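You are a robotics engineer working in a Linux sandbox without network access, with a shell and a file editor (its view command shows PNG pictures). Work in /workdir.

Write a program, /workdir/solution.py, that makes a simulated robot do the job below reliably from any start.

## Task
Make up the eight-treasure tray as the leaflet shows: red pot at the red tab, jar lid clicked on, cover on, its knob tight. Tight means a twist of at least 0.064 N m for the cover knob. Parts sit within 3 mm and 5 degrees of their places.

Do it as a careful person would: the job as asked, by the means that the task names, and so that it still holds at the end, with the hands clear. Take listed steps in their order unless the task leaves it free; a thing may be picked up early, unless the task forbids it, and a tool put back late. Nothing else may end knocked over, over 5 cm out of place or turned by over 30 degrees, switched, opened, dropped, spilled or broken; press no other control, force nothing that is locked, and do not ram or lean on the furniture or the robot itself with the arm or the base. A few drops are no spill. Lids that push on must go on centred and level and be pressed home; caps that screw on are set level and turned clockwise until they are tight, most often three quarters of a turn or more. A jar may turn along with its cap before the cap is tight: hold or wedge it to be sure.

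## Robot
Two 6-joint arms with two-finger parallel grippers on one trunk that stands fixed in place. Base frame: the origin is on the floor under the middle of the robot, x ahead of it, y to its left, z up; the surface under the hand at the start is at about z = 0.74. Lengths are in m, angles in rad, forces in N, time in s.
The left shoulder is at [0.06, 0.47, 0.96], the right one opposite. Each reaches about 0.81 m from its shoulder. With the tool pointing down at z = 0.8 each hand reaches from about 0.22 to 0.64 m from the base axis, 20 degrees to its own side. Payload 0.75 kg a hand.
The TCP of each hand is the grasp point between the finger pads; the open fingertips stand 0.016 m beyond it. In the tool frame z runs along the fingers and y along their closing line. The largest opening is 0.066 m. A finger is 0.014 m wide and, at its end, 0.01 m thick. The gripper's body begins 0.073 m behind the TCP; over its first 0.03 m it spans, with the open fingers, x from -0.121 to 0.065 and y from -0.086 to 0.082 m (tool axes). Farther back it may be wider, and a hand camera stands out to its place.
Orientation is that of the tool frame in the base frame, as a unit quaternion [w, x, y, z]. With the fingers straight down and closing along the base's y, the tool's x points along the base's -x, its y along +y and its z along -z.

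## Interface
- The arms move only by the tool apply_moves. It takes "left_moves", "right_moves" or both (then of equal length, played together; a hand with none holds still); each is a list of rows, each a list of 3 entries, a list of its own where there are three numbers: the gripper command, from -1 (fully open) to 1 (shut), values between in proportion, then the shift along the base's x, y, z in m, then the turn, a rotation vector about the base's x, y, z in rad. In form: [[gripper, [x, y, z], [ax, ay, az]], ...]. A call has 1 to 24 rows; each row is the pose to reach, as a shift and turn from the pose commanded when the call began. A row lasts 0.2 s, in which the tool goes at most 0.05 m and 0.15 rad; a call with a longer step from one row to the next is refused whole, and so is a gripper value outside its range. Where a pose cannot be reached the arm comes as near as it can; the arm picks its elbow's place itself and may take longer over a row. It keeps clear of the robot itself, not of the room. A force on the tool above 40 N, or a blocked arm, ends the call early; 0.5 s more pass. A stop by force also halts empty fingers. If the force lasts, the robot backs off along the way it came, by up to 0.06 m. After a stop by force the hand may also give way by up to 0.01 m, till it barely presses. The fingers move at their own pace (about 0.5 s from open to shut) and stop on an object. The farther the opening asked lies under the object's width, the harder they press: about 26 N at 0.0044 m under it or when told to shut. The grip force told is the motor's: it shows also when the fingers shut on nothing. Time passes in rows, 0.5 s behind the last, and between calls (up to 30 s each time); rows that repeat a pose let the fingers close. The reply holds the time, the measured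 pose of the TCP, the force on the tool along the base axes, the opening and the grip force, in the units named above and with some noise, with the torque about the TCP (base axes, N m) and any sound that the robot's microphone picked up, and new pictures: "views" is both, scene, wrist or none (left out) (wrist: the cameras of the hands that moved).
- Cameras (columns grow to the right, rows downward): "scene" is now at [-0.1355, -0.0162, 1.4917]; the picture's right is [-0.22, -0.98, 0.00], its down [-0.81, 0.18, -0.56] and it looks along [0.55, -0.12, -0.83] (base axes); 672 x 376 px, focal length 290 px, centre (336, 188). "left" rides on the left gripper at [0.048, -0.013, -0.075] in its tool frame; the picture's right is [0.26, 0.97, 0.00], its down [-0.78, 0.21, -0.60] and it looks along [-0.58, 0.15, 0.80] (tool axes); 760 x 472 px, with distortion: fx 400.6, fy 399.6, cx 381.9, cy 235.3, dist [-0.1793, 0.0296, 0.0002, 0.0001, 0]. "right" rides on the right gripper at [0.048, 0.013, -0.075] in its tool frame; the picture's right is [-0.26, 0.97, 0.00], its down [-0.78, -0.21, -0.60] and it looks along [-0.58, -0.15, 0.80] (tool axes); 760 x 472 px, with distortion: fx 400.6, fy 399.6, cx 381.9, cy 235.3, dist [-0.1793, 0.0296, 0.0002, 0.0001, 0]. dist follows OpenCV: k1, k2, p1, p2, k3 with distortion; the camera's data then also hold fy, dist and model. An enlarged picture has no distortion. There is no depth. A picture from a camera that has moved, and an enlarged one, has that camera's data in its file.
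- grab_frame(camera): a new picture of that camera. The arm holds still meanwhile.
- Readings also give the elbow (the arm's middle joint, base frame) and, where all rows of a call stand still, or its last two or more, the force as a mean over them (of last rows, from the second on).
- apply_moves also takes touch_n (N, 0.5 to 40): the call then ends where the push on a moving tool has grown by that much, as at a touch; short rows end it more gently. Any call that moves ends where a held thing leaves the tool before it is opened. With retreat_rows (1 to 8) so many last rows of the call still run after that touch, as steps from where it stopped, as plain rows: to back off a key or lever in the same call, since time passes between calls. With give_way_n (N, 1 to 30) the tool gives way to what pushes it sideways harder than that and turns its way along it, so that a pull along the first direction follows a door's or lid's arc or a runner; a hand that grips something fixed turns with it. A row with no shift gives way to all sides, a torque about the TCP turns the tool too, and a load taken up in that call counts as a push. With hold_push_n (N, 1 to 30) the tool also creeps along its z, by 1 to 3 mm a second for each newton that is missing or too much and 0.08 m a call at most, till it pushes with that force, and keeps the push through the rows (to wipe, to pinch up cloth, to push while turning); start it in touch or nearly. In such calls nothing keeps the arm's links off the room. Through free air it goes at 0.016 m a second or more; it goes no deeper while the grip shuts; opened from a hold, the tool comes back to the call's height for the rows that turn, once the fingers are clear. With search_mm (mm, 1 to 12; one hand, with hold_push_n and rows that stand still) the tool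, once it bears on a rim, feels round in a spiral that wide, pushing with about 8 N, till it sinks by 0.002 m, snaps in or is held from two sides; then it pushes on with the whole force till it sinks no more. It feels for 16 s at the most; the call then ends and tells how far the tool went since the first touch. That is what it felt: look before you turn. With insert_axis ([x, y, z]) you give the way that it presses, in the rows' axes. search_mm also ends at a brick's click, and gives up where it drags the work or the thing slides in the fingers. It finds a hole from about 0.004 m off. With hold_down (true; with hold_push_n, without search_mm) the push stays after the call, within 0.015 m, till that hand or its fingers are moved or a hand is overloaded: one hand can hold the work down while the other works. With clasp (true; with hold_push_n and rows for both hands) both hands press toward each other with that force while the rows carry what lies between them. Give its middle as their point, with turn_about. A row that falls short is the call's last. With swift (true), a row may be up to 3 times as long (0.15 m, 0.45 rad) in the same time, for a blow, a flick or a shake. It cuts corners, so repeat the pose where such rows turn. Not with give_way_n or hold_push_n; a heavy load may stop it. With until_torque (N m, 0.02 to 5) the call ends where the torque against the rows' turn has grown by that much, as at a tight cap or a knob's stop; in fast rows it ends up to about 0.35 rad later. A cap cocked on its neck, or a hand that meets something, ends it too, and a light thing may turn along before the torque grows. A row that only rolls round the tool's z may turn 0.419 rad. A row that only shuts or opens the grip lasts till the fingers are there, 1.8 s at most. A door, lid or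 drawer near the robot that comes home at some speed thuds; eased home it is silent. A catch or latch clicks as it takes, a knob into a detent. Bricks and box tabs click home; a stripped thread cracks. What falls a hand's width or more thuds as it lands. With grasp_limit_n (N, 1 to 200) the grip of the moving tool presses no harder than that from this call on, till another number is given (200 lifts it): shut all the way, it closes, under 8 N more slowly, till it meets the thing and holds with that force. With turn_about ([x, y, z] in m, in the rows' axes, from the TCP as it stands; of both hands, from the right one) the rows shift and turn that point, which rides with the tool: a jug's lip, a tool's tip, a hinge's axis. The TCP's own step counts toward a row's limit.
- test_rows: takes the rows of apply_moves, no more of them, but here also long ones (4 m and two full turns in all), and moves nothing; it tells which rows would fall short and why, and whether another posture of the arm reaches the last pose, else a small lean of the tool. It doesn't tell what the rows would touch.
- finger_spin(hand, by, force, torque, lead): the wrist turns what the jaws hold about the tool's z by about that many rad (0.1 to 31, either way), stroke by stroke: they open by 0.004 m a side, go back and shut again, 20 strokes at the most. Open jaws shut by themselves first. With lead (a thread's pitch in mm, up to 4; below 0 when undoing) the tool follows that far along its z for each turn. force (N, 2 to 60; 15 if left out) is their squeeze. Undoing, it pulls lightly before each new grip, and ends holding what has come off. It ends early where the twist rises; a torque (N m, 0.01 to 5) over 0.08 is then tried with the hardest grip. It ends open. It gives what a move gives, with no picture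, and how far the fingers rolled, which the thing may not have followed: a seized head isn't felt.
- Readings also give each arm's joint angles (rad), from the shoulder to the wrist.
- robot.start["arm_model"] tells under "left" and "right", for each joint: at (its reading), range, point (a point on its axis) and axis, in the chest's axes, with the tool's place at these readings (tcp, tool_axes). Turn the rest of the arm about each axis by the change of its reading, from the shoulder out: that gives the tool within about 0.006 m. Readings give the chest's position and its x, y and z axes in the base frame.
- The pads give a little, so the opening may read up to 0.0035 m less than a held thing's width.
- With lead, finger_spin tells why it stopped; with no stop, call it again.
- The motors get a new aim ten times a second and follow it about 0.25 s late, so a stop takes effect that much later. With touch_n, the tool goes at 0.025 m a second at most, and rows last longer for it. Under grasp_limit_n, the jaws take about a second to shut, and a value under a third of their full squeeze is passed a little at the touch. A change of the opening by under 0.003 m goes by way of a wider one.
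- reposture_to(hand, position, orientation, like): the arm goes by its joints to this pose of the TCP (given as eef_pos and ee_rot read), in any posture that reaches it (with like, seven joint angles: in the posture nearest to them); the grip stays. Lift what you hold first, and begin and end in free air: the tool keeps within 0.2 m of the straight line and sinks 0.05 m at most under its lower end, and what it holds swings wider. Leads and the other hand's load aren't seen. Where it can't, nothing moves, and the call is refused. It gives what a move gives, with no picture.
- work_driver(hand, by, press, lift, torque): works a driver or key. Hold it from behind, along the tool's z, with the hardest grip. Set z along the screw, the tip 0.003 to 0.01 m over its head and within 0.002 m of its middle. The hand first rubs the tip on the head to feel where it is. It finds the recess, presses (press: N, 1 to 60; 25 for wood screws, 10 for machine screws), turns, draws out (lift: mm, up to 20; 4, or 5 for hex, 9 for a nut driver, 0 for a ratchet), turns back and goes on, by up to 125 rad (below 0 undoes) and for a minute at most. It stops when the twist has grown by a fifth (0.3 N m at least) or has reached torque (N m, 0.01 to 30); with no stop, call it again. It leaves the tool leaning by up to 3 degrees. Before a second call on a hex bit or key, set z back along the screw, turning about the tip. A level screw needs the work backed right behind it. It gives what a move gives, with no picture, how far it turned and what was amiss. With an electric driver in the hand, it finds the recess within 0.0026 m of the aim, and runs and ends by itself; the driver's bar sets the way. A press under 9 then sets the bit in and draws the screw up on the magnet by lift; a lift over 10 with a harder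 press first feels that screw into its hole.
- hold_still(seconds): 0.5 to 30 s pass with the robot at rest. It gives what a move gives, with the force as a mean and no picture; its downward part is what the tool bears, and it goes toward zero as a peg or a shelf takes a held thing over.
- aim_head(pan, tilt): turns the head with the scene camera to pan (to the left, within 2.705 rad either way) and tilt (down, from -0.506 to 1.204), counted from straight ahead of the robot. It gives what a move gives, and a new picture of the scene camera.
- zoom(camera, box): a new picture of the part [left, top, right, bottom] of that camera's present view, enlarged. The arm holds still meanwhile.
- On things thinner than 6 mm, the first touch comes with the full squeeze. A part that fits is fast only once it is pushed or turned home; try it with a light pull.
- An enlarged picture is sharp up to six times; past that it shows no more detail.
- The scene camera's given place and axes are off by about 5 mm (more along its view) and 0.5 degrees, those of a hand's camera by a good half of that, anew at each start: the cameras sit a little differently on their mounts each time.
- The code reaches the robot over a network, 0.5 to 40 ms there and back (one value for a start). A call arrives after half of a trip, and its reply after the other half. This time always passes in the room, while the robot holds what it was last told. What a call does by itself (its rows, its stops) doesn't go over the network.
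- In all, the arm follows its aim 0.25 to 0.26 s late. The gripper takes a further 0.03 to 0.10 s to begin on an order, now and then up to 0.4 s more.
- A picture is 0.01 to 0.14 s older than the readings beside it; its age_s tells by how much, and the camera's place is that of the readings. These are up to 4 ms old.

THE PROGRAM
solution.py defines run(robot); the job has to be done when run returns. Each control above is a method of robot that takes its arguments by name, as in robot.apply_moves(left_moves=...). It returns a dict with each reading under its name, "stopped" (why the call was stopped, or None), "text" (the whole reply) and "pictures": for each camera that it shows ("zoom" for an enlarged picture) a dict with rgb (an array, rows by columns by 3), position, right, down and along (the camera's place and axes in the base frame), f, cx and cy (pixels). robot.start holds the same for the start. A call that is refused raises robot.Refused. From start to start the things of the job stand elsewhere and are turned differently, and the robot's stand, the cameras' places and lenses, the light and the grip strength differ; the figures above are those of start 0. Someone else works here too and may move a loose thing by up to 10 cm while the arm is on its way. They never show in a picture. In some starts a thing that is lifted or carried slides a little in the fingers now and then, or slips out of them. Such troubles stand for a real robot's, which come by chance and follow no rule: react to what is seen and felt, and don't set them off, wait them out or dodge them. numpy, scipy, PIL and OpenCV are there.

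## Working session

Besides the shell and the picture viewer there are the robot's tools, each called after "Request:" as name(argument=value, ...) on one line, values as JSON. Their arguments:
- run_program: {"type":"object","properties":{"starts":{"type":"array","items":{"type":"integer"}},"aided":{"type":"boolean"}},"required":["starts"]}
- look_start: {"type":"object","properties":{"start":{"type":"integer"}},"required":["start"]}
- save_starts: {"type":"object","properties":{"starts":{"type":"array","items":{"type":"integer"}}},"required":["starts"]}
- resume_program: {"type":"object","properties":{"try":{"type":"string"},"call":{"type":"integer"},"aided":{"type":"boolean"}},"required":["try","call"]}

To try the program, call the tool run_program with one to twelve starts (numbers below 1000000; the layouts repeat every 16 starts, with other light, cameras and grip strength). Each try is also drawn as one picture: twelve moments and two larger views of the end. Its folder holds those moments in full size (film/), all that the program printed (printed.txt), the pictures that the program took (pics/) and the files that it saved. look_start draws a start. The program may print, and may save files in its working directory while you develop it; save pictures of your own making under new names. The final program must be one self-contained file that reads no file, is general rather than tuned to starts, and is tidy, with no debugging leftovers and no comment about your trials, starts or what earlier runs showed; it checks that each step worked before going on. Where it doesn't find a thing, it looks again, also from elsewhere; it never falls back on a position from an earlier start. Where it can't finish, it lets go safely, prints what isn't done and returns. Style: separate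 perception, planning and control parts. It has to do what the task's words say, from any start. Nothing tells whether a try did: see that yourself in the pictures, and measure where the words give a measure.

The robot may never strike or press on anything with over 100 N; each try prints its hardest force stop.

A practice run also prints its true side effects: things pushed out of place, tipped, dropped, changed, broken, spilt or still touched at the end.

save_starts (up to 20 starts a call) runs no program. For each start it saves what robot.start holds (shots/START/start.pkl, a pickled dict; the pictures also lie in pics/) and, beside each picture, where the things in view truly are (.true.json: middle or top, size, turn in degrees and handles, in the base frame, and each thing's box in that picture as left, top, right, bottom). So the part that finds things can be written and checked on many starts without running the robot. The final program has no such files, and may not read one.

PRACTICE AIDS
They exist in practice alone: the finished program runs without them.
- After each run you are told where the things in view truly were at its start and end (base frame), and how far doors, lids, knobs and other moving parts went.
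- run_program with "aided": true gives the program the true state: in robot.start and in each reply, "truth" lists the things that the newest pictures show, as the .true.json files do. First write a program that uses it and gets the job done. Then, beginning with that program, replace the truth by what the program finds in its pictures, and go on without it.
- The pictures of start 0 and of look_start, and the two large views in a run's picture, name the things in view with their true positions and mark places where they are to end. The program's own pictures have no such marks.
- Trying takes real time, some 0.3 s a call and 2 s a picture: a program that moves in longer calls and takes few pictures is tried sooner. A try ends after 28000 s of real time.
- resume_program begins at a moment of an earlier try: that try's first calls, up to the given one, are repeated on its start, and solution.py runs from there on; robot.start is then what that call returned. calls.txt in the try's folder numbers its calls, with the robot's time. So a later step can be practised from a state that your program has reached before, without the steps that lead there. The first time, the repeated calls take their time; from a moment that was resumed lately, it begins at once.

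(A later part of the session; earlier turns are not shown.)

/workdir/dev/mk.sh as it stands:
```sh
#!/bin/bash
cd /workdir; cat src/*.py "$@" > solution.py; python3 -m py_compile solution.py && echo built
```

```bash
cd /workdir && cat src/30_planner.py; cat dev/hooks.py
```

```text
# ======================================================================================================
# Planning: grips, routes and paths
# ======================================================================================================

class Site:
    """The heights, over the table, of what stands on it: the given things and anything foreign."""

    CELL = 0.002

    def __init__(self, things, foreign):
        heights = np.zeros(table_grid(self.CELL).shape[:2], np.float32)
        solids = [carry(thing.pose, solid.corners) for thing in things for solid in thing.shape.solids + thing.shape.glass]
        for corners in sorted(solids, key=lambda corners: corners[:, 2].max()):
            self.draw(heights, corners, corners[:, 2].max() - TABLE_Z)
        foreign = cv2.resize(foreign, heights.shape[::-1], interpolation=cv2.INTER_NEAREST)
        self.taken = (heights > 0) | (foreign > 0.012)
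        self.tight, self.roomy, self.foreign = self.grown(heights, 0.003), self.grown(heights, 0.012), self.grown(foreign, 0.01)

    @classmethod
    def draw(cls, image, corners, value):
        cells = np.round((corners[:, :2] - WORK_AREA[0]) / cls.CELL)[:, ::-1].astype(np.int32)
        cv2.fillConvexPoly(image, cv2.convexHull(cells), float(value))

    def grown(self, heights, margin):
        size = 2 * round(margin / self.CELL) + 1
        return cv2.dilate(np.where(heights > 0, heights + margin, -0.002), cv2.getStructuringElement(cv2.MORPH_ELLIPSE, (size, size)))

    def cells(self, x, y):
        return tuple(np.clip(((values - low) / self.CELL + 0.5).astype(int), 0, size - 1)
                     for values, low, size in zip((x, y), WORK_AREA[0], self.taken.shape))

    def depths(self, poses, points):
        """For each pose, how deep the points reach into the things (with a tight and a roomy margin) and into
        anything foreign; below 0 they are clear."""
        depths = []
        for part in np.array_split(poses, 1 + len(poses) // 2000):
            x, y, z = np.moveaxis(part[:, :3] @ np.c_[points, np.ones(len(points))].T, 1, 0)
            cells = self.cells(x, y)
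            depths.append([(heights[cells] + TABLE_Z - z).max(axis=1) for heights in (self.tight, self.roomy, self.foreign)])
        return np.hstack(depths)


class Leg:
    """One pick and place: the arm, the tool's pose in the thing's frame and the width that it grips. The thing goes to
    `spot` on the table or, without one, to its place in the tray, turned by `turn`."""

    def __init__(self, thing, arm, grip, width, spot=None, turn=0.0):
        self.thing, self.arm, self.grip, self.width, self.spot, self.turn = thing, arm, grip, width, spot, turn
        self.gap = min(WIDEST_GAP, width + 2 * thing.handle.play)


class Planner:
    """Chooses arms, grips and paths. A grip has an azimuth, and a lean about the line along which the fingers close;
    leaning outward lengthens the reach."""

    AZIMUTHS, LEANS = np.arange(24) * 15 * DEG, np.arange(-20, 51, 5) * DEG
    SPOT_COST = 2.5

    def __init__(self, kit, arms, eyes):
        self.kit, self.arms, self.eyes = kit, arms, eyes
        self.bench = np.zeros(table_grid(Site.CELL).shape[:2], np.uint8)

    def mark_bench(self):
        """Things may be put down on the part of the table where they stand now."""
        Site.draw(self.bench, np.vstack([thing.corners() for thing in self.kit.found()]), 1)
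        self.bench = cv2.dilate(self.bench, np.ones((17, 41)))

    def give_up(self, spot):
        Site.draw(self.bench, ring(0.04, 0, 12) + spot[:3, 3], 0)

    def site_without(self, thing):
        return Site([other for other in self.kit.found() if other is not thing], self.eyes.foreign)

    def grips(self, handle):
        """The tool's poses in the thing's frame, by azimuth and lean, and the width at each azimuth (nan: no grip)."""
        def grip(azimuth, lean):
            rotation = rot_z(azimuth) @ rot_y(-lean) @ DOWN
            return pose_of(handle.place + (0.004 * np.cos(lean) + 0.005 * abs(np.sin(lean))) * UP - rotation @ PAD, rotation)

        widths = np.full(len(self.AZIMUTHS), np.nan)
        widths[::len(widths) // len(handle.widths)] = handle.widths
        return np.array([[grip(azimuth, lean) for lean in self.LEANS] for azimuth in self.AZIMUTHS]), widths

    @staticmethod
    def strain(arm, tools):
        """How awkward tool poses, and those a little above them, are for an arm; infinite where it can't take them."""
        cost = 0.6 * (np.arccos(np.clip(-tools[..., 2, 2], -1, 1)) / (45 * DEG)) ** 2
        for height in (0.0, 0.04):
            joints = arm.calibration.joints_for(raised(tools, height))
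            cost = cost + (0.5 * ramp(joints[..., 1], 1.03, 1.19) ** 2 + 0.5 * ramp(joints[..., 2], 0.9, 0.53) ** 2
                           + 0.5 * ramp(joints[..., 4], 0.7, 0.35) ** 2 + 0.25 * joints[..., 3] ** 2 + 0.02 * joints[..., 5] ** 2)
            cost = np.where(arm.chain.leeway(joints) < 0, np.inf, cost)
        return cost

    def costs(self, arm, tools, gap, site, allowed=True):
        """The strain of tool poses, with more for coming near anything."""
        costs = np.where(allowed, self.strain(arm, tools), np.inf)
        possible = np.isfinite(costs)
        if possible.any():
            tight, roomy, foreign = site.depths(tools[possible], hand_points(round(gap, 3)))
            costs[possible] += np.where(tight > 0, np.inf, ramp(roomy, 0, 0.012) + 50 * np.maximum(foreign, 0))
        return costs

    def route(self, thing, place, kept_free=None):
        """The first leg of the easiest way of a thing to a place: straight there, or to a spot where it can be gripped
        anew, by either hand. With `kept_free`, the corners of an area, it goes to a spot outside that area."""
        site, (grips, widths), gap = self.site_without(thing), self.grips(thing.handle), thing.handle.widest_gap
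        turns = np.arange(0, 2 * np.pi - 0.01, thing.period or self.AZIMUTHS[1])
        goals, allowed = np.array([turned(place, turn) for turn in turns]), np.isfinite(widths)[:, None]
        fetch = np.array([self.costs(arm, thing.pose @ grips, gap, site, allowed) for arm in self.arms])
        deliver = np.array([self.costs(arm, goals[:, None, None] @ grips, gap, site, allowed) for arm in self.arms])
        options = []
        if kept_free is None:
            swing = np.abs(wrapped(turns + yaw_of(place) - yaw_of(thing.pose)))
            totals = fetch[:, None] + deliver + 0.05 * swing[:, None, None]
            options = [(cost, Leg(thing, self.arms[k], grips[a, n], widths[a], turn=turns[t]), goals[t])
                       for cost, (k, t, a, n) in cheapest(totals, 40)]
            options = [next((option for option in options if self.can_carry(*option[1:])), (np.inf, None, None))]
        if not options or options[0][0] > self.SPOT_COST + 0.5:
            options += self.detours(thing, site, fetch, deliver.min(axis=1), kept_free)
        for _, leg, goal in sorted(options, key=lambda option: option[0]):
            if leg and self.can_carry(leg, goal):
                return leg
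        raise Trouble(f"no way found to bring the {thing.name} to its place")

    def detours(self, thing, site, fetch, deliver, kept_free):
        """Ways by a spot on the table, as (cost, first leg, spot)."""
        handle, (grips, widths) = thing.handle, self.grips(thing.handle)
        under_handle = pose_of(handle.place * [-1, -1, 0])
        places, room = self.spots(thing, site, kept_free)
        if not len(places):
            return []
        tools = np.array([standing(place, 0) @ under_handle for place in places])[:, None, None] @ grips
        stay = np.array([self.costs(arm, tools, handle.widest_gap, site) for arm in self.arms])
        options = []
        for y, yaw in enumerate(self.AZIMUTHS):
            there = np.roll(stay, -y, axis=2)
            onward = (there + deliver[:, None]).min(axis=(0, 2, 3)) + room[:, y] + self.SPOT_COST
            for cost, (k, s, a, n) in cheapest(there + fetch[:, None] + onward[:, None, None], 4):
                spot = standing(places[s], yaw) @ under_handle
                options.append((cost, Leg(thing, self.arms[k], grips[a, n], widths[a], spot), spot))
        return options

    def refuge(self, arm):
        """The leg that ends with an arm's load on a free spot near by."""
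        thing, grip = arm.load, inverse(arm.hold)
        site, under_handle = self.site_without(thing), pose_of(thing.handle.place * [-1, -1, 0])
        places, room = self.spots(thing, site, None)
        spots = np.array([[standing(place, yaw) @ under_handle for yaw in self.AZIMUTHS] for place in places]).reshape(*room.shape, 4, 4)
        costs = self.costs(arm, spots @ grip, thing.handle.widest_gap, site, np.isfinite(room)) + room
        for _, index in cheapest(costs + 2 * np.linalg.norm(places - arm.tool[:2, 3], axis=1)[:, None], 1):
            return Leg(thing, arm, grip, arm.gap, spots[index])
        raise Trouble(f"no free spot for the {thing.name}")

    def spots(self, thing, site, kept_free):
        """Free places for a thing's handle, and the cost of the room that it has there in each azimuth."""
        free = (self.bench > 0) & ~site.taken
        free = free.astype(np.uint8)
        if kept_free is not None:
            Site.draw(free, kept_free, 0)
        distance = cv2.distanceTransform(free, cv2.DIST_L2, 5) * Site.CELL
        base = (thing.base_points() - thing.handle.place)[:, :2]
        wanted = np.zeros_like(free, bool)
        wanted[::14, ::14] = True
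        wanted[::2, ::2] |= (distance == cv2.dilate(distance, np.ones((5, 5))))[::2, ::2]
        places = table_grid(Site.CELL)[wanted & (distance > 0.5 * np.linalg.norm(base, axis=1).max())][:, :2]
        turned_base = np.array([base @ rot_z(yaw)[:2, :2].T for yaw in self.AZIMUTHS])
        room = distance[site.cells(*np.moveaxis(places[:, None, None] + turned_base, -1, 0))].min(axis=2)
        usable = room.max(axis=1, initial=0) > 0.006
        return places[usable], np.where(room > 0.006, 1.5 * ramp(room, 0.02, 0.006), np.inf)[usable]

    def can_carry(self, leg, goal):
        ends = leg.arm.calibration.joints_for(raised(np.array([leg.thing.pose, goal]) @ leg.grip, 0.05))
        return self.level_path(leg.arm, *ends)[1] < 15 * DEG

    @staticmethod
    def level_path(arm, start, end):
        """Joint angles from one posture to another that keep a load as level as the wrist allows, and the most that the
        load tips on the way."""
        plain = np.linspace(start, end, 25)
        poses = np.array([arm.chain.pose(joints) for joints in plain])
        up = unit(np.linspace(poses[0, 2, :3], poses[-1, 2, :3], len(poses)))
        tips = np.cross(np.einsum("nij,nj->ni", poses[:, :3, :3], up), UP)
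        for share in (1.0, 0.7, 0.4):
            path = arm.chain.solve(np.array([twisted(pose, np.r_[0, 0, 0, share * tip], pose[:3, 3] - Chain.HAND * pose[:3, 2])
                                             for pose, tip in zip(poses, tips)]))
            path[:, :3] = plain[:, :3]
            if path[:, 4].min() > 0.3 and np.abs(np.diff(path, axis=0)).max() < 0.4 and np.abs(path).max() < 3.05:
                return path, (1 - share) * np.linalg.norm(tips, axis=1).max()
        return plain, np.linalg.norm(tips, axis=1).max()

    def path(self, arm, goal):
        """Runs of joint angles by which the tool goes up as far as needed, over everything on the way, and down to a pose."""
        site, start, points = self.site_without(arm.load), arm.tool, self.bulk(arm)
        level = max(min(start[2, 3], goal[2, 3]), *(self.over_everything(pose, points) for pose in (start, goal)))
        for _ in range(12):
            rise, fall = (arm.chain.within_reach(arm.calibration.joints_for(np.array(
                [raised(pose, share * max(0, level - pose[2, 3])) for share in np.linspace(0, 1, 6)]))) for pose in (start, goal))
            across = self.level_path(arm, rise[-1], fall[-1])[0] if arm.load else np.linspace(rise[-1], fall[-1], 25)
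            depth = site.depths(np.array([arm.calibration.true_pose(joints) for joints in across]), points)[1:].max()
            if depth < 0 or level > TABLE_Z + 0.25:
                break
            level += depth + 0.006
        return [run for run in (rise, across, fall[::-1]) if np.abs(run[0] - run[-1]).max() > 0.005]

    @staticmethod
    def over_everything(tool, points):
        """The tool's height at which the points clear any loose thing, wherever it may have been put."""
        return TABLE_Z + COVER_STUD + 0.008 - (points @ tool[2, :3]).min()

    @staticmethod
    def bulk(arm):
        """Points spread over the hand and the underside of its load, in the tool frame."""
        points = hand_points(round(max(arm.gap, arm.wanted_gap), 2))
        return np.vstack([points, carry(arm.hold, arm.load.base_points())]) if arm.load else points

    def viewpoint(self, arm, tool):
        """A free pose, drawn back from a tool pose, from which the hand's camera sees what is to be gripped there."""
        view = tool @ pose_of([0.015, 0, -0.065])
        points = self.bulk(arm)
        return raised(view, max(0.0, self.site_without(None).depths(view[None], points)[1, 0], self.over_everything(view, points) - view[2, 3]))

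    def tray_shift(self, shifted_so_far):
        """A shift of the tray that brings all its free places within easy reach and keeps it close to where it stood, and the
        things in its way."""
        kit, filled, tools, options = self.kit, [self.kit.tray], [], []
        loose = [thing for thing in kit.found() if thing is not kit.tray and not thing.placed]
        for thing in kit.sequence:
            (grips, widths), place = self.grips(thing.handle), kit.place_of(thing)
            poses = place @ grips[np.isfinite(widths)].reshape(-1, 4, 4)
            tight, roomy, _ = Site(filled, 0 * self.eyes.foreign).depths(poses, hand_points(round(thing.handle.widest_gap, 3)))
            filled.append(Body(place, thing.shape))
            if not thing.placed:
                tools.append((poses[tight < 0], ramp(roomy[tight < 0], 0, 0.012)))
        for shift in box(*[0.006 * np.arange(-10, 11)] * 2, (0,)):
            away = length(shifted_so_far + shift)
            if not shift.any() or away < 0.061 and not self.hemmed_in(shift):
                worst = max(min((self.strain(arm, shifted(poses, shift)) + near).min() for arm in self.arms) for poses, near in tools)
                outline = cv2.convexHull(self.swept(shift)[:, :2].astype(np.float32))
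                in_way = [thing for thing in loose if shift.any() and cv2.intersectConvexConvex(outline, footprint(thing))[0] > 0]
                options.append((min(worst, 20) + 0.5 * shift.any() + 15 * length(shift) + 0.8 * len(in_way) + 3 * (away > 0.044), shift, in_way))
        return min(options, key=lambda option: option[0])[1:]

    def hemmed_in(self, shift):
        """Whether the tray would end on something that is not part of the job."""
        places = carry(shifted(self.kit.tray.pose, shift), ring(0.12, 0))[:, :2]
        cells = np.clip((places - WORK_AREA[0]) / Eyes.FOREIGN_CELL, 0, np.array(self.eyes.foreign.shape) - 1).astype(int)
        return self.eyes.foreign[tuple(cells.T)].max() > 0.012

    def swept(self, shift):
        """Corners of the area that the tray and its tab take up while they are shifted."""
        corners = carry(self.kit.tray.pose, np.vstack([octagon(0.1215, 0), box((0.137,), (-0.02, 0.02), (0,))]))
        return np.vstack([corners, corners + shift])

    def drag(self, shift):
        """The leg that shifts the tray, gripped by one of the walls across the way."""
        tray, site, options = self.kit.tray, self.site_without(self.kit.tray), []
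        grips, widths = self.grips(tray.handle)
        for wall in np.arange(8) * np.pi / 4:
            poses = pose_of(rotation=rot_z(wall)) @ grips[np.isfinite(widths)]
            slant = length(np.cross(turned(tray.pose, wall)[:3, 1], unit(shift)))
            for arm in self.arms:
                costs = sum(self.costs(arm, shifted(tray.pose, way) @ poses, tray.handle.widest_gap, site) for way in (0 * shift, shift))
                options += [(cost + 2 * slant, Leg(tray, arm, poses[index], widths[0], shifted(tray.pose, shift)))
                            for cost, index in cheapest(costs, 1)]
        if not options:
            raise Trouble("no wall of the tray is within reach")
        return min(options, key=lambda option: option[0])[1]

    def press(self, thing):
        """The leg that brings the nearly shut fingertips onto the middle of a thing's top."""
        grips = self.grips(Handle((0, 0, thing.height), [0.0] * 24, 0.006))[0]
        costs = np.array([self.costs(arm, thing.pose @ grips, 0.012, self.site_without(thing)) for arm in self.arms])
        for _, (k, a, n) in cheapest(costs, 1):
            return Leg(thing, self.arms[k], grips[a, n], 0.0)
        raise Trouble(f"the {thing.name} is out of reach")

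    def strokes(self, knob):
        """The leg by which the knob on its stud is gripped for a stroke, and how far the hand can turn it from there."""
        (grips, widths), site, options = self.grips(knob.handle), self.site_without(knob), []
        for arm in self.arms:
            costs = self.costs(arm, knob.pose @ grips, knob.handle.widest_gap, site)
            for count in range(2, 11):
                worst = np.max([np.roll(costs, k, axis=0) for k in range(count + 1)], axis=0)
                options += [(cost + 2.5 / count, Leg(knob, arm, grips[index], widths[0]), self.AZIMUTHS[count])
                            for cost, index in cheapest(worst, 1)]
        if not options:
            raise Trouble(f"the {knob.name} is out of reach")
        return min(options, key=lambda option: option[0])[1:]


def cheapest(costs, count):
    """The lowest finite entries of an array, as (cost, index)."""
    flat = costs.ravel()
    best = np.argpartition(flat, min(count, len(flat) - 1))[:count]
    return [(flat[k], np.unravel_index(k, costs.shape)) for k in best[np.argsort(flat[best])] if np.isfinite(flat[k])]


# ---- development only ----
import pickle, time
np.set_printoptions(precision=1, suppress=True, linewidth=220)
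_N = [0]
_LOG = open('dev.txt', 'w')
def say(*a):
    print(*a, file=_LOG, flush=True)
def mm(v): return np.round(np.asarray(v) * 1e3, 1)
def show(T): return '%s %s' % (mm(T[:3, 3] - TABLE_Z * UP), np.round(vector_of(T[:3, :3]) / DEG, 1))
def draw(view, fit, scale=1):
    im = np.clip(view.image * 190, 0, 255).astype(np.uint8)[..., ::-1].copy()
    im[view.blind > 0] = im[view.blind > 0] * 0.7 + [60, 0, 0]
    for s in fit.sightings:
        if s.view is not view: continue
        px, _ = s.in_picture(); m, w = s.misses(2.0); ok = (abs(m) < 1.3) & (w > 0.15)
        for u, o in zip(px, ok):
            cv2.circle(im, tuple(np.round(u * 16).astype(int)), 14, (0, 255, 0) if o else (255, 0, 255), -1, cv2.LINE_AA, 4)
    return im
_NAMES = {'tray': 'lacquer tray', 'cover': 'tray cover'}
def true_of(link, thing):
    for t in link.readings.get('truth') or []:
        if t['name'] == _NAMES.get(thing.name, thing.name.replace(' pot', ' snack pot')): return t
_look = Eyes.look
_PICS = []
def look(self, arm, *doubtful, with_head=False):
    before = arm.tool; t0 = time.process_time()
    state = dict(poses=[t.pose for t in self.kit.things], placed=[t.placed for t in self.kit.things], side=arm.side, shoulder=arm.chain.shoulder, joints=arm.joints, gap=arm.gap,
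                 cal=(arm.calibration.state.copy(), arm.calibration.covariance.copy(), arm.calibration.last_joints), mount=arm.mount, hold=arm.hold,
                 load=arm.load and arm.load.name, doubtful=[t.name for t in doubtful])
    head = (self.head.pose, self.head.doubt, {k: (v if k != 'rgb' else v.shape) for k, v in self.head_picture.items()}); _PICS.clear()
    amiss = _look(self, arm, *doubtful, with_head=with_head); _N[0] += 1
    enc = lambda p: {k: (v if k != 'rgb' else cv2.imencode('.png', v)[1]) for k, v in p.items()}
    if with_head: state.update(head=head, zoom=enc(_PICS[1][0]['zoom']))
    state.update(picture=enc(_PICS[0][0][arm.side]), truth=_PICS[-1][1],
                 after=[t.pose for t in self.kit.things], camera=self.hand_view.camera.pose)
    pickle.dump(state, open('look%03d.pkl' % _N[0], 'wb'))
    cv2.imwrite('look%03d.jpg' % _N[0], np.vstack([np.pad(draw(v, self.fit), ((0, 0), (0, 760 - v.size[0]), (0, 0))) for v in self.fit.views]))
    d = twist_between(before, arm.tool)
    say('  look%03d t=%.0f %s corr' % (_N[0], self.link.readings['time_s'], arm.side), mm(d[:3]), np.round(d[3:] / DEG, 1), 'sd', mm(np.sqrt(np.diag(self.hand_view.camera.covariance))[:3]),
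        ' '.join('%s:%d/%d' % (t.name.replace('seed ', '').replace('jar ', '').replace('cover ', '')[:3], self.fit.support(t)[0], self.fit.expected(t)) for t in self.kit.found() if self.fit.expected(t) > 10),
        'AMISS %s' % [t.name for t in amiss] if amiss else '', '%.1fs' % (time.process_time() - t0))
    return amiss
Eyes.look = look
def tsay(link, *things):
    for th in things:
        t = true_of(link, th)
        say('     ', th.name, 'est', show(th.pose) if th.pose is not None else None, 'true', t and (t['centre'], t['yaw'], t['tilt'], t['foot_top_z']))
_call = Link.call
def call(self, control, **a):
    r = _call(self, control, **a); _N.append(0)
    if control in ('zoom', 'grab_frame'): _PICS.append((r['pictures'], r.get('truth')))
    extra = [l for l in r['text'].split('\n') if not l.startswith(('time_s', 'left_', 'right_', 'chest', 'head pan', 'left joints', 'right joints', 'taken')) and l.strip()]
    if (extra and control != 'zoom') or r.get('stopped'): say('  call', len(_N) - 1, control, r.get('stopped'), extra)
    return r
Link.call = call
def traced(cls, name):
    f = getattr(cls, name)
    def g(self, *a, **k):
        leg = a[0] if a and isinstance(a[0], Leg) else None
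        say('[%d] %s' % (len(_N) - 1, name), '%s %s lean %.0f %s' % (leg.thing.name, leg.arm.side, np.arcsin(leg.grip[2, 0]) / -DEG, '' if leg.spot is None else show(leg.spot)) if leg and name in ('reach',) else '')
        r = f(self, *a, **k)
        if leg and name in ('take', 'let_go', 'lower_in'):
            say('   ', name, 'done gap %.1f' % (leg.arm.gap * 1e3), 'F', leg.arm.reading('contact_force'), 'h %.1f' % (self.height_of(leg) * 1e3) if name == 'lower_in' else 'rel ' + show(raised(inverse(self.goal_of(leg)) @ leg.thing.pose, TABLE_Z)) if name == 'let_go' else ''); tsay(self.eyes.link, leg.thing)
        return r
    setattr(cls, name, g)
for _n in ('reach', 'take', 'let_go', 'lower_in', 'press_lid', 'run_down', 'tighten', 'get_clear'): traced(Hands, _n)
_settle = Arm.settle
def settle(self, pose, *a, **k):
    n = len(_N); m = self.miss(pose); _settle(self, pose, *a, **k); say('    settle %.1f -> %s in %d' % (m * 1e3, mm(twist_between(self.tool, pose)), len(_N) - n))
Arm.settle = settle
_JOB = []
_ji = Job.__init__
def ji(self, robot): _ji(self, robot); _JOB.append(self)
Job.__init__ = ji
def save_state(H):
    st = dict(things=[(t.pose, t.placed) for t in H.kit.things], foreign=H.eyes.foreign, bench=np.packbits(H.planner.bench), head=(H.eyes.head.pose, H.eyes.head.doubt, {k: (v if k != 'rgb' else v.shape) for k, v in H.eyes.head_picture.items()}),
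              arms=[{k: v for k, v in vars(a).items() if k not in ('link', 'load', 'chain', 'calibration')} | dict(cal={k: v for k, v in vars(a.calibration).items() if k != 'chain'}, load=a.load and a.load.name) for a in H.arms],
              readings={k: v for k, v in H.eyes.link.readings.items() if k not in ('pictures', 'truth')}, working=H.working and H.working.side, sounds=H.eyes.link.sounds, shifted=_JOB[-1].tray_shifted, settled=_JOB[-1].tray_settled)
    pickle.dump(st, open('state%d.pkl' % (len(_N) - 1), 'wb'))
def load_state(robot, blob):
    import base64, zlib
    st = pickle.loads(zlib.decompress(base64.b64decode(blob)))
    link = Link(robot); link.readings = st['readings'] | link.readings; kit = Kit(); eyes = Eyes(link, kit); eyes.foreign = st['foreign']
    eyes.head = Body(st['head'][0], doubt=st['head'][1]); eyes.head_picture = st['head'][2] | dict(rgb=np.full(st['head'][2]['rgb'], 128, np.uint8))
    for t, (p, pl) in zip(kit.things, st['things']): t.pose, t.placed = p, pl
    arms = []
    for d in st['arms']:
        a = Arm.__new__(Arm); vars(a).update(d); a.link = link; a.chain = Chain(a.side, link.readings); a.calibration = Calibration(a.chain); vars(a.calibration).update(d['cal'])
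        a.load = next((t for t in kit.things if t.name == d['load']), None); arms.append(a)
    pl = Planner(kit, arms, eyes); pl.bench = np.unpackbits(st['bench'])[:pl.bench.size].reshape(pl.bench.shape)
    H = Hands(kit, arms, eyes, pl); H.working = next((a for a in arms if a.side == st['working']), None); link.sounds = st.get('sounds', [])
    _N.extend([0] * RESUME_AT)
    job = Job.__new__(Job); job.link, job.kit, job.eyes, job.arms, job.planner, job.hands = link, kit, eyes, arms, pl, H
    job.ready = True; job.knob_tight = False; job.tray_shifted = st.get('shifted', np.zeros(3)); job.tray_settled = st.get('settled', kit.tray.pose[:3, 3])
    _JOB.append(job)
    return job
_reach = Hands.reach
def reach(self, leg): save_state(self); _reach(self, leg)
Hands.reach = reach
_MOVES = []
_follow = Arm.follow
def follow(self, path, speed, force=np.zeros(3), free=True):
    rec = dict(side=self.side, q0=self.joints, aim0=self.chain.solve(self.aim), path=np.array(path), speed=speed, force=force, free=free, bias=self.bias.copy(), load=self.load and self.load.name, call=len(_N), shoulder=self.chain.shoulder)
    _follow(self, path, speed, force, free)
    rec.update(q1=self.joints, aim1=self.chain.solve(self.aim), F=self.reading('contact_force'), T=self.reading('torque')); _MOVES.append(rec)
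    if np.any(force): say('     push', -force[2], self.reading('contact_force'), mm(self.tool[:3, 3]))
    if len(_MOVES) % 10 == 0: pickle.dump(_MOVES, open('moves.pkl', 'wb'))
Arm.follow = follow
_glance = Eyes.glance
def glance(self, middle, load=None):
    t0 = time.process_time(); moved = _glance(self, middle, load); say('  glance', [t.name for t in moved], '%.1fs' % (time.process_time() - t0)); tsay(self.link, *moved); return moved
Eyes.glance = glance
_twist = Arm.twist
def twist(self):
    t = _twist(self); say('    twist %.3f gap %.1f grasp %.1f' % (t, self.gap * 1e3, self.reading('grasp_force'))); return t
Arm.twist = twist
_tb = Hands.turn_back
def tb(self, leg):
    _tb(self, leg); k, c, t = (true_of(self.eyes.link, x) for x in (self.kit.knob, self.kit.cover, self.kit.tray))
    say('    stroke: travel %.1f' % (self.kit.knob_travel() * 1e3), k and (k['centre'], k['yaw'], k['foot_top_z'][0]), c and (c['yaw'], c['tilt']), t and (t['centre'], t['yaw']))
Hands.turn_back = tb
_st = Planner.strokes
def strokes(self, knob):
    leg, swing = _st(self, knob); say('strokes', leg.arm.side, 'swing %.0f' % (swing / DEG)); return leg, swing
Planner.strokes = strokes
_sv = Eyes.survey
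def survey(self):
    before = [t.pose for t in self.kit.things]; t0 = time.process_time(); _sv(self); say('[%d] survey %.1fs' % (len(_N) - 1, time.process_time() - t0))
    if any(b is not None for b in before): tsay(self.link, *[t for t, b in zip(self.kit.things, before) if b is None or t.pose is None or length((b - t.pose)[:3, 3]) > 0.005])
Eyes.survey = survey
_print = print
def print(*a, **k):
    _print(*a, **k)
    if 'file' not in k: say('PRINT', len(_N) - 1, *a)
```

```bash
cd /workdir && dev/mk.sh dev/hooks.py && df -h . | tail -1 && du -sh runs
```

```text
built
/dev/vda        252G  3.7G   78G   5% /
2.2G	runs
```

Request:
run_program(starts=[17,20,31,27], aided=true)

```text
start 17: the program ran to its end; ended at 837 s after 544 calls; force stops 0; side effects: none; picture: runs/021_start17/film.png
truly, at the start (base frame, m): lacquer tray middle [0.505, -0.025, 0.755], turned -90.0 degrees; red snack pot middle [0.315, -0.142, 0.765], turned -88.0 degrees; teal snack pot middle [0.448, -0.221, 0.765], turned 95.0 degrees; orange snack pot middle [0.325, 0.36, 0.765], turned 142.0 degrees; purple snack pot middle [0.324, 0.092, 0.765], turned -91.0 degrees; yellow snack pot middle [0.579, -0.244, 0.765], turned -73.0 degrees; blue snack pot middle [0.326, -0.016, 0.765], turned -96.0 degrees; pink snack pot middle [0.338, -0.274, 0.765], turned -91.0 degrees; green snack pot middle [0.321, 0.208, 0.765], turned -128.0 degrees; seed jar middle [0.378, -0.383, 0.763], turned 175.0 degrees; tray cover middle [0.521, 0.25, 0.767], turned -90.0 degrees; jar lid middle [0.495, -0.384, 0.746], turned 139.0 degrees; cover knob middle [0.704, -0.298, 0.753], turned -77.0 degrees; side board middle [0.47, -0.57, 0.795], turned -90.0 degrees;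 label rail middle [0.428, -0.57, 0.771], turned -90.0 degrees; leaflet middle [0.748, -0.005, 0.873], turned -90.0 degrees
truly, at the end (base frame, m): lacquer tray middle [0.491, -0.047, 0.755], turned -90.0 degrees; red snack pot middle [0.43, -0.047, 0.771], turned -90.0 degrees; teal snack pot middle [0.45, -0.096, 0.771], turned -45.0 degrees; orange snack pot middle [0.5, -0.117, 0.771], turned 0.0 degrees; purple snack pot middle [0.55, -0.096, 0.771], turned 46.0 degrees; yellow snack pot middle [0.571, -0.046, 0.771], turned 90.0 degrees; blue snack pot middle [0.549, 0.004, 0.771], turned 135.0 degrees; pink snack pot middle [0.499, 0.024, 0.771], turned -179.0 degrees; green snack pot middle [0.45, 0.003, 0.771], turned -135.0 degrees; seed jar middle [0.501, -0.046, 0.769], turned 146.0 degrees; tray cover middle [0.5, -0.046, 0.789], turned -45.0 degrees; jar lid middle [0.501, -0.046, 0.792], turned -41.0 degrees; cover knob middle [0.532, -0.034, 0.82], turned -58.0 degrees; express label middle [0.437, 0.58, 0.815], turned -90.0 degrees; cone shelf middle [0.331, -0.57, 0.757], turned -90.0 degrees; shelf rest middle [0.331, -0.57, 0.747], turned -90.0 degrees
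truly, parts that move: gift box right inner wall turns from 90 (shut) to 0 (open) degrees: 0 at the start, 0 to 0 on the way, 0 at the end; gift box right wall top turns from 90 (shut) to 0 (open) degrees: 0 at the start, 0 to 0 on the way, 0 at the end
Could not put the purple pot in its place: the right arm was stopped: stopped in row 2 (right hand): the held thing left the tool; the commanded pose is now the measured one.
Could not put the pink pot in its place: the pink pot is not where it should be.
Could not put the cover knob in its place: the cover knob does not sit in its place.
Could not put the cover knob in its place: no way found to bring the cover knob to its place.
Could not put the cover knob in its place: no way found to bring the cover knob to its place.
Could not put the cover knob in its place: no way found to bring the cover knob to its place.
Could not put the cover knob in its place: no way found to bring the cover knob to its place.
Could not put the cover knob in its place: no way found to bring the cover knob to its place.
Could not put the cover knob in its place: no way found to bring the cover knob to its place.
Could not put the cover knob in its place: no way found to bring the cover knob to its place.
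Could not put the cover knob in its place: no way found to bring the cover knob to its place.
Could not put the cover knob in its place: no way found to bring the cover knob to its place.
Not done: put the cover knob in its place; tighten the cover knob.

start 20: the program ran to its end; ended at 1700 s after 1040 calls; force stops 0; side effects: none; picture: runs/021_start20/film.png
truly, at the start (base frame, m): lacquer tray middle [0.605, 0.075, 0.755], turned -90.0 degrees; red snack pot middle [0.395, -0.039, 0.765], turned 25.0 degrees; teal snack pot middle [0.558, -0.129, 0.765], turned -73.0 degrees; orange snack pot middle [0.42, 0.423, 0.765], turned -171.0 degrees; purple snack pot middle [0.419, 0.195, 0.765], turned -94.0 degrees; yellow snack pot middle [0.681, -0.153, 0.765], turned -71.0 degrees; blue snack pot middle [0.424, 0.078, 0.765], turned -99.0 degrees; pink snack pot middle [0.393, -0.232, 0.765], turned 21.0 degrees; green snack pot middle [0.429, 0.304, 0.765], turned -92.0 degrees; seed jar middle [0.498, -0.238, 0.763], turned -157.0 degrees; tray cover middle [0.613, 0.336, 0.767], turned -91.0 degrees; jar lid middle [0.615, -0.275, 0.746], turned -89.0 degrees; cover knob middle [0.708, -0.261, 0.753], turned 36.0 degrees; cone shelf middle [0.431, -0.47, 0.757], turned -90.0 degrees; shelf rest middle [0.431, -0.47, 0.747], turned -90.0 degrees; label rail middle [0.528, -0.47, 0.771], turned -90.0 degrees
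truly, at the end (base frame, m): lacquer tray middle [0.567, 0.085, 0.755], turned -90.0 degrees; red snack pot middle [0.505, 0.084, 0.771], turned -90.0 degrees; teal snack pot middle [0.525, 0.035, 0.771], turned -44.0 degrees; orange snack pot middle [0.576, 0.015, 0.771], turned 0.0 degrees; purple snack pot middle [0.625, 0.035, 0.771], turned 45.0 degrees; yellow snack pot middle [0.646, 0.085, 0.771], turned 91.0 degrees; blue snack pot middle [0.624, 0.136, 0.771], turned 135.0 degrees; pink snack pot middle [0.575, 0.156, 0.771], turned -180.0 degrees; green snack pot middle [0.526, 0.135, 0.771], turned -135.0 degrees; seed jar middle [0.575, 0.085, 0.769], turned -107.0 degrees; tray cover middle [0.575, 0.085, 0.789], turned -90.0 degrees; jar lid middle [0.575, 0.085, 0.792], turned 98.0 degrees; cover knob middle [0.575, 0.085, 0.82], turned -2.0 degrees; cone shelf middle [0.431, -0.47, 0.757], turned -90.0 degrees; shelf rest middle [0.431, -0.47, 0.747], turned -90.0 degrees; express label middle [0.537, 0.68, 0.815], turned -90.0 degrees
truly, parts that move: gift box right inner wall turns from 90 (shut) to 0 (open) degrees: 0 at the start, 0 to 0 on the way, 0 at the end; gift box right wall top turns from 90 (shut) to 0 (open) degrees: 0 at the start, 0 to 0 on the way, 0 at the end
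Planning anew: the jar lid has been moved.
Could not put the orange pot in its place: the left arm was stopped: stopped in row 6 (left hand): the held thing left the tool; the commanded pose is now the measured one.
Could not put the cover knob in its place: the cover knob does not sit in its place.
The tray is made up and its knob is tight.

start 31: the program ran to its end; ended at 1553 s after 1049 calls; force stops 0; side effects: none; picture: runs/021_start31/film.png
truly, at the start (base frame, m): lacquer tray middle [0.555, -0.125, 0.755], turned -90.0 degrees; red snack pot middle [0.34, -0.216, 0.765], turned -177.0 degrees; teal snack pot middle [0.507, -0.345, 0.765], turned -127.0 degrees; orange snack pot middle [0.367, 0.262, 0.765], turned 156.0 degrees; purple snack pot middle [0.374, -0.002, 0.765], turned -91.0 degrees; yellow snack pot middle [0.643, -0.34, 0.765], turned 96.0 degrees; blue snack pot middle [0.381, -0.107, 0.765], turned -94.0 degrees; pink snack pot middle [0.369, -0.371, 0.765], turned 13.0 degrees; green snack pot middle [0.37, 0.109, 0.765], turned -84.0 degrees; seed jar middle [0.366, -0.476, 0.763], turned 151.0 degrees; tray cover middle [0.558, 0.154, 0.767], turned -93.0 degrees; jar lid middle [0.533, -0.463, 0.746], turned 169.0 degrees; cover knob middle [0.716, -0.478, 0.753], turned -65.0 degrees; side board middle [0.52, -0.67, 0.795], turned -90.0 degrees; label rail middle [0.478, -0.67, 0.771], turned -90.0 degrees; cone shelf middle [0.381, -0.67, 0.757], turned -90.0 degrees
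truly, at the end (base frame, m): lacquer tray middle [0.551, -0.129, 0.755], turned -91.0 degrees; red snack pot middle [0.489, -0.128, 0.771], turned -91.0 degrees; teal snack pot middle [0.508, -0.177, 0.771], turned -46.0 degrees; orange snack pot middle [0.558, -0.199, 0.771], turned -1.0 degrees; purple snack pot middle [0.609, -0.18, 0.771], turned 44.0 degrees; yellow snack pot middle [0.63, -0.129, 0.771], turned 89.0 degrees; blue snack pot middle [0.611, -0.08, 0.771], turned 134.0 degrees; pink snack pot middle [0.561, -0.058, 0.771], turned 179.0 degrees; green snack pot middle [0.51, -0.078, 0.771], turned -136.0 degrees; seed jar middle [0.559, -0.129, 0.769], turned 91.0 degrees; tray cover middle [0.559, -0.129, 0.789], turned -92.0 degrees; jar lid middle [0.559, -0.129, 0.792], turned 146.0 degrees; cover knob middle [0.559, -0.129, 0.82], turned -50.0 degrees; express label middle [0.487, 0.48, 0.815], turned -90.0 degrees; gift box right inner wall middle [0.364, 0.536, 0.741], turned to 0.0 degrees (shut 90.0, open 0.0); gift box right wall top middle [0.364, 0.575, 0.741], turned to 0.0 degrees (shut 90.0, open 0.0)
truly, parts that move: gift box right inner wall turns from 90 (shut) to 0 (open) degrees: 0 at the start, 0 to 0 on the way, 0 at the end; gift box right wall top turns from 90 (shut) to 0 (open) degrees: 0 at the start, 0 to 0 on the way, 0 at the end
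Could not put the red pot in its place: the right arm was stopped: stopped in row 2 (right hand): the held thing left the tool; the commanded pose is now the measured one.
Planning anew: the orange pot has been moved.
The tray is made up and its knob is tight.

start 27: the program ran to its end; ended at 1062 s after 677 calls; force stops 0; side effects: none; picture: runs/021_start27/film.png
truly, at the start (base frame, m): lacquer tray middle [0.505, -0.125, 0.755], turned -90.0 degrees; red snack pot middle [0.324, -0.223, 0.765], turned -95.0 degrees; teal snack pot middle [0.441, -0.349, 0.765], turned -72.0 degrees; orange snack pot middle [0.33, 0.246, 0.765], turned -161.0 degrees; purple snack pot middle [0.32, 0.005, 0.765], turned -90.0 degrees; yellow snack pot middle [0.565, -0.331, 0.765], turned -75.0 degrees; blue snack pot middle [0.322, -0.114, 0.765], turned -95.0 degrees; pink snack pot middle [0.326, -0.375, 0.765], turned -94.0 degrees; green snack pot middle [0.324, 0.121, 0.765], turned -85.0 degrees; seed jar middle [0.334, -0.48, 0.763], turned -111.0 degrees; tray cover middle [0.521, 0.15, 0.767], turned -90.0 degrees; jar lid middle [0.463, -0.478, 0.746], turned -164.0 degrees; cover knob middle [0.588, -0.463, 0.753], turned -97.0 degrees; cone shelf middle [0.331, -0.67, 0.757], turned -90.0 degrees; shelf rest middle [0.331, -0.67, 0.747], turned -90.0 degrees; label rail middle [0.428, -0.67, 0.771], turned -90.0 degrees
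truly, at the end (base frame, m): lacquer tray middle [0.504, -0.125, 0.755], turned -91.0 degrees; red snack pot middle [0.441, -0.125, 0.771], turned -91.0 degrees; teal snack pot middle [0.461, -0.175, 0.771], turned -45.0 degrees; orange snack pot middle [0.512, -0.195, 0.771], turned -1.0 degrees; purple snack pot middle [0.561, -0.176, 0.771], turned 45.0 degrees; yellow snack pot middle [0.583, -0.126, 0.771], turned 89.0 degrees; blue snack pot middle [0.563, -0.076, 0.771], turned 135.0 degrees; pink snack pot middle [0.513, -0.054, 0.771], turned 179.0 degrees; green snack pot middle [0.463, -0.075, 0.771], turned -135.0 degrees; seed jar middle [0.512, -0.125, 0.769], turned -101.0 degrees; tray cover middle [0.512, -0.125, 0.789], turned -47.0 degrees; jar lid middle [0.512, -0.125, 0.792], turned -167.0 degrees; cover knob middle [0.512, -0.125, 0.82], turned -103.0 degrees; express label middle [0.437, 0.48, 0.815], turned -90.0 degrees; cone shelf middle [0.331, -0.67, 0.757], turned -90.0 degrees; gift box right wall top middle [0.314, 0.575, 0.741], turned to 0.0 degrees (shut 90.0, open 0.0)
truly, parts that move: gift box right wall top turns from 90 (shut) to 0 (open) degrees: 0 at the start, 0 to 0 on the way, 0 at the end; gift box right inner wall turns from 90 (shut) to 0 (open) degrees: 0 at the start, 0 to 0 on the way, 0 at the end
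Could not put the jar lid in its place: the right arm was stopped: stopped in row 7 (right hand): the held thing left the tool; the commanded pose is now the measured one.
The tray is made up and its knob is tight.
```

```bash
cd /workdir; for s in 17 20; do echo == $s; grep -n "PRINT" runs/021_start$s/dev.txt | head -5; done; grep -n "reach cover knob" runs/021_start17/dev.txt runs/021_start20/dev.txt; L=$(grep -n "reach cover knob" runs/021_start17/dev.txt | head -1 | cut -d: -f1); sed -n "$((L-22)),$((L+45))p" runs/021_start17/dev.txt | cut -c1-230
```

```text
== 17
170:PRINT 265 Could not put the purple pot in its place: the right arm was stopped: stopped in row 2 (right hand): the held thing left the tool; the commanded pose is now the measured one.
239:PRINT 368 Could not put the pink pot in its place: the pink pot is not where it should be.
322:PRINT 496 Could not put the cover knob in its place: the cover knob does not sit in its place.
338:PRINT 504 Could not put the cover knob in its place: no way found to bring the cover knob to its place.
341:PRINT 508 Could not put the cover knob in its place: no way found to bring the cover knob to its place.
== 20
77:PRINT 120 Planning anew: the jar lid has been moved.
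204:PRINT 318 Could not put the orange pot in its place: the left arm was stopped: stopped in row 6 (left hand): the held thing left the tool; the commanded pose is now the measured one.
479:PRINT 750 Could not put the cover knob in its place: the cover knob does not sit in its place.
652:PRINT 1040 The tray is made up and its knob is tight.
runs/021_start17/dev.txt:304:[467] reach cover knob right lean 25 
runs/021_start20/dev.txt:446:[688] reach cover knob right lean 45 [402. -84.   0.] [  0.   0. -30.]
runs/021_start20/dev.txt:462:[717] reach cover knob left lean 25 
runs/021_start20/dev.txt:483:[758] reach cover knob left lean 35 
runs/021_start20/dev.txt:503:[786] reach cover knob left lean 30 
[433] take 
[433] reach cover left lean 30 
  look082 t=645 left corr [0.1 0.9 0.2] [-0.  -0.2 -0. ] sd [1.3 1.1 0.1] tra:39/44 pur:26/64 yel:80/102 blu:109/149 pin:37/38 cov:360/382 AMISS ['cover knob'] 1.5s
  glance [] 0.4s
  look083 t=648 left corr [-0.2 -0.2  0.2] [-0.1  0.  -0. ] sd [1.2 0.9 0.1] tra:20/28 pur:23/49 yel:51/69 blu:100/131 pin:45/46 cov:290/308 AMISS ['cover knob'] 1.9s
  glance [] 0.6s
    settle 2.5 -> [ 0.1  0.8  0.2  2.4 -2.5 -0.6] in 3
    settle 1.3 -> [-0.3  0.1 -0.9 -3.7  0.4  3.2] in 1
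  look084 t=657 left corr [0. 0. 0.] [-0.  0.  0.] sd [1.5 1.2 1.1] cov:196/228  0.3s
    take done gap 4.6 F [-4.2, 2.0, 2.0] 
      cover est [526.2 247.1  -0.2] [-0.1  0.  -0.3] true ([0.522, 0.25, 0.767], -90.0, 0, [0.74, 0.794])
  look085 t=666 left corr [-0.3  0.2 -0.5] [-0.   0.2  0.2] sd [1.  0.9 0.2] tra:199/215 red:135/137 tea:180/185 ora:293/297 pur:143/144 yel:105/110 blu:195/201 pin:161/166 gre:107/120 cov:755/803 kno:50/53  3.0s
[452] lower_in 
  look086 t=670 left corr [-0.2  0.1  0.1] [ 0.  0. -0.] sd [0.9 0.8 0.2] tra:163/197 red:122/123 tea:215/223 ora:289/295 pur:111/115 yel:82/85 blu:171/178 pin:180/184 gre:126/153 cov:735/801 kno:51/53  2.2s
    settle 1.0 -> [-0.8  0.6 -2.   3.5  1.2 -2.4] in 4
    lower_in done gap 4.6 F [5.1, -6.7, -3.2] h -0.4
      cover est [503.7 -48.4  46.7] [ 0.5 -0.2 45.5] true ([0.5, -0.046, 0.789], -45.0, 0, [0.762, 0.816])
[462] let_go 
  look087 t=688 left corr [ 0.5 -0.4 -0.1] [-0.2 -0.   0. ] sd [0.7 0.7 0.2] tra:138/178 red:175/176 tea:204/241 ora:288/293 pur:209/212 yel:145/146 blu:154/161 pin:189/197 gre:145/156 cov:632/738 kno:49/52  3.4s
    let_go done gap 20.0 F [3.7, -4.5, -1.4] rel [0.4 0.1 0. ] [ 0.  -0.  -0.1]
      cover est [503.5 -49.2  21.5] [ 0.   0.  45.3] true ([0.5, -0.046, 0.789], -45.0, 0, [0.762, 0.816])
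[467] take 
[467] reach cover knob right lean 25 
  look088 t=701 right corr [0.1 0.3 0.6] [ 0.1 -0.  -0. ] sd [1.6 1.8 0.6] kno:76/79  0.3s
  glance [] 0.7s
  look089 t=704 right corr [ 0.1 -0.1  0.5] [-0.1 -0.   0. ] sd [1.6 1.9 0.3] kno:73/77  0.3s
    settle 2.3 -> [-0.2  1.   0.2  3.  -0.6  1.1] in 3
    settle 0.9 -> [ 0.9  0.1  0.2 -3.1  0.3 -0.3] in 0
  look090 t=710 right corr [-0.  0.  0.] [-0.  0.  0.] sd [1.7 1.9 1.5] kno:47/49  0.3s
    take done gap 28.6 F [-1.5, -1.5, 3.6] 
      cover knob est [ 707.  -301.5   -0.3] [ 0.1 -0.3 -1.1] true ([0.704, -0.297, 0.753], -77.0, 0, [0.74, 0.766])
  look091 t=717 right corr [-0.4 -0.9 -0.5] [-0.4  0.1  0.1] sd [1.4 1.4 0.1] tra:145/173 red:161/163 tea:111/147 ora:160/164 pur:202/205 yel:81/83 blu:106/111 pin:274/282 gre:196/211 cov:580/689 kno:41/48  2.6s
[484] lower_in 
  look092 t=720 right corr [ 0.   0.1 -0.2] [ 0.  0. -0.] sd [1.3 1.3 0.1] tra:136/173 red:162/163 tea:112/147 ora:182/186 pur:177/180 yel:74/75 blu:98/105 pin:248/255 gre:194/213 cov:580/672 kno:42/49  2.5s
    settle 1.9 -> [-0.4 -0.4 -1.1 -4.3  1.2  2.9] in 1
    lower_in done gap 28.6 F [1.1, -0.8, 5.5] h 2.6
      cover knob est [501.8 -50.5  81.9] [-0.  -0.3 30.5] true ([0.503, -0.044, 0.829], -45.0, 0, [0.816, 0.842])
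[490] let_go 
  look093 t=732 right corr [-0.   0.5  0.1] [ 0.  -0.1  0.1] sd [0.8 0.8 0.2] tra:139/181 red:161/163 tea:111/147 ora:205/209 pur:223/227 yel:133/195 blu:198/231 pin:261/269 gre:207/218 cov:638/741 AMISS ['cover knob'] 6.0s
  glance [] 1.0s
PRINT 496 Could not put the cover knob in its place: the cover knob does not sit in its place.
[496] get_clear 
[504] survey 11.2s
      tray est [499.5 -55.    0. ] [   0.     0.  -179.8] true ([0.491, -0.047, 0.755], -90.0, 0, [0.74, 0.771])
      red pot est [429.8 -55.1   6. ] [ 0.  -0.   0.1] true ([0.43, -0.047, 0.771], -90.0, 0, [0.746, 0.797])
      teal pot est [ 450.4 -104.4    6. ] [-0.  -0.  45.1] true ([0.45, -0.096, 0.771], -45.0, 0, [0.746, 0.797])
      orange pot est [ 500.  -125.7    6. ] [-0.  -0.  89.6] true ([0.5, -0.117, 0.771], 0.0, 0, [0.746, 0.797])
      purple pot est [ 549.8 -104.5    6. ] [ -0.   -0.  135.6] true ([0.55, -0.096, 0.771], 46.0, 0, [0.746, 0.797])
      yellow pot est [570.8 -55.1   6. ] [   0.     0.  -179.7] true ([0.571, -0.046, 0.771], 90.0, 0, [0.746, 0.797])
      blue pot est [549.4  -4.8   6. ] [   0.     0.  -135.1] true ([0.549, 0.004, 0.771], 135.0, 0, [0.746, 0.797])
      pink pot est [499.5  15.8   6. ] [  0.   -0.  -89.6] true ([0.499, 0.024, 0.771], -179.0, 0, [0.746, 0.797])
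      green pot est [450.6  -5.7   6. ] [  0.    0.  -44.7] true ([0.45, 0.003, 0.771], -135.0, 0, [0.746, 0.797])
      cover est [499.4 -54.6  21.5] [-0.   0.  45.1] true ([0.5, -0.046, 0.789], -45.0, 0, [0.762, 0.816])
      seed jar est [499.9 -54.8   6. ] [  0.  -0. -30.] true ([0.501, -0.046, 0.769], 146.0, 0, [0.746, 0.793])
      jar lid est [500.7 -54.6  46. ] [ -0.   -0.  179.9] true ([0.501, -0.046, 0.792], -41.0, 0, [0.786, 0.798])
      cover knob est [582.1 -36.1  21.5] [ 18.3 -18.3  -2.1] true ([0.532, -0.034, 0.82], -58.0, 90, [0.799, 0.841])
PRINT 504 Could not put the cover knob in its place: no way found to bring the cover knob to its place.
[504] get_clear 
[508] survey 8.5s
PRINT 508 Could not put the cover knob in its place: no way found to bring the cover knob to its place.
[508] get_clear 
[512] survey 7.1s
PRINT 512 Could not put the cover knob in its place: no way found to bring the cover knob to its place.
[512] get_clear 
[516] survey 8.1s
PRINT 516 Could not put the cover knob in its place: no way found to bring the cover knob to its place.
[516] get_clear 
[520] survey 6.9s
```

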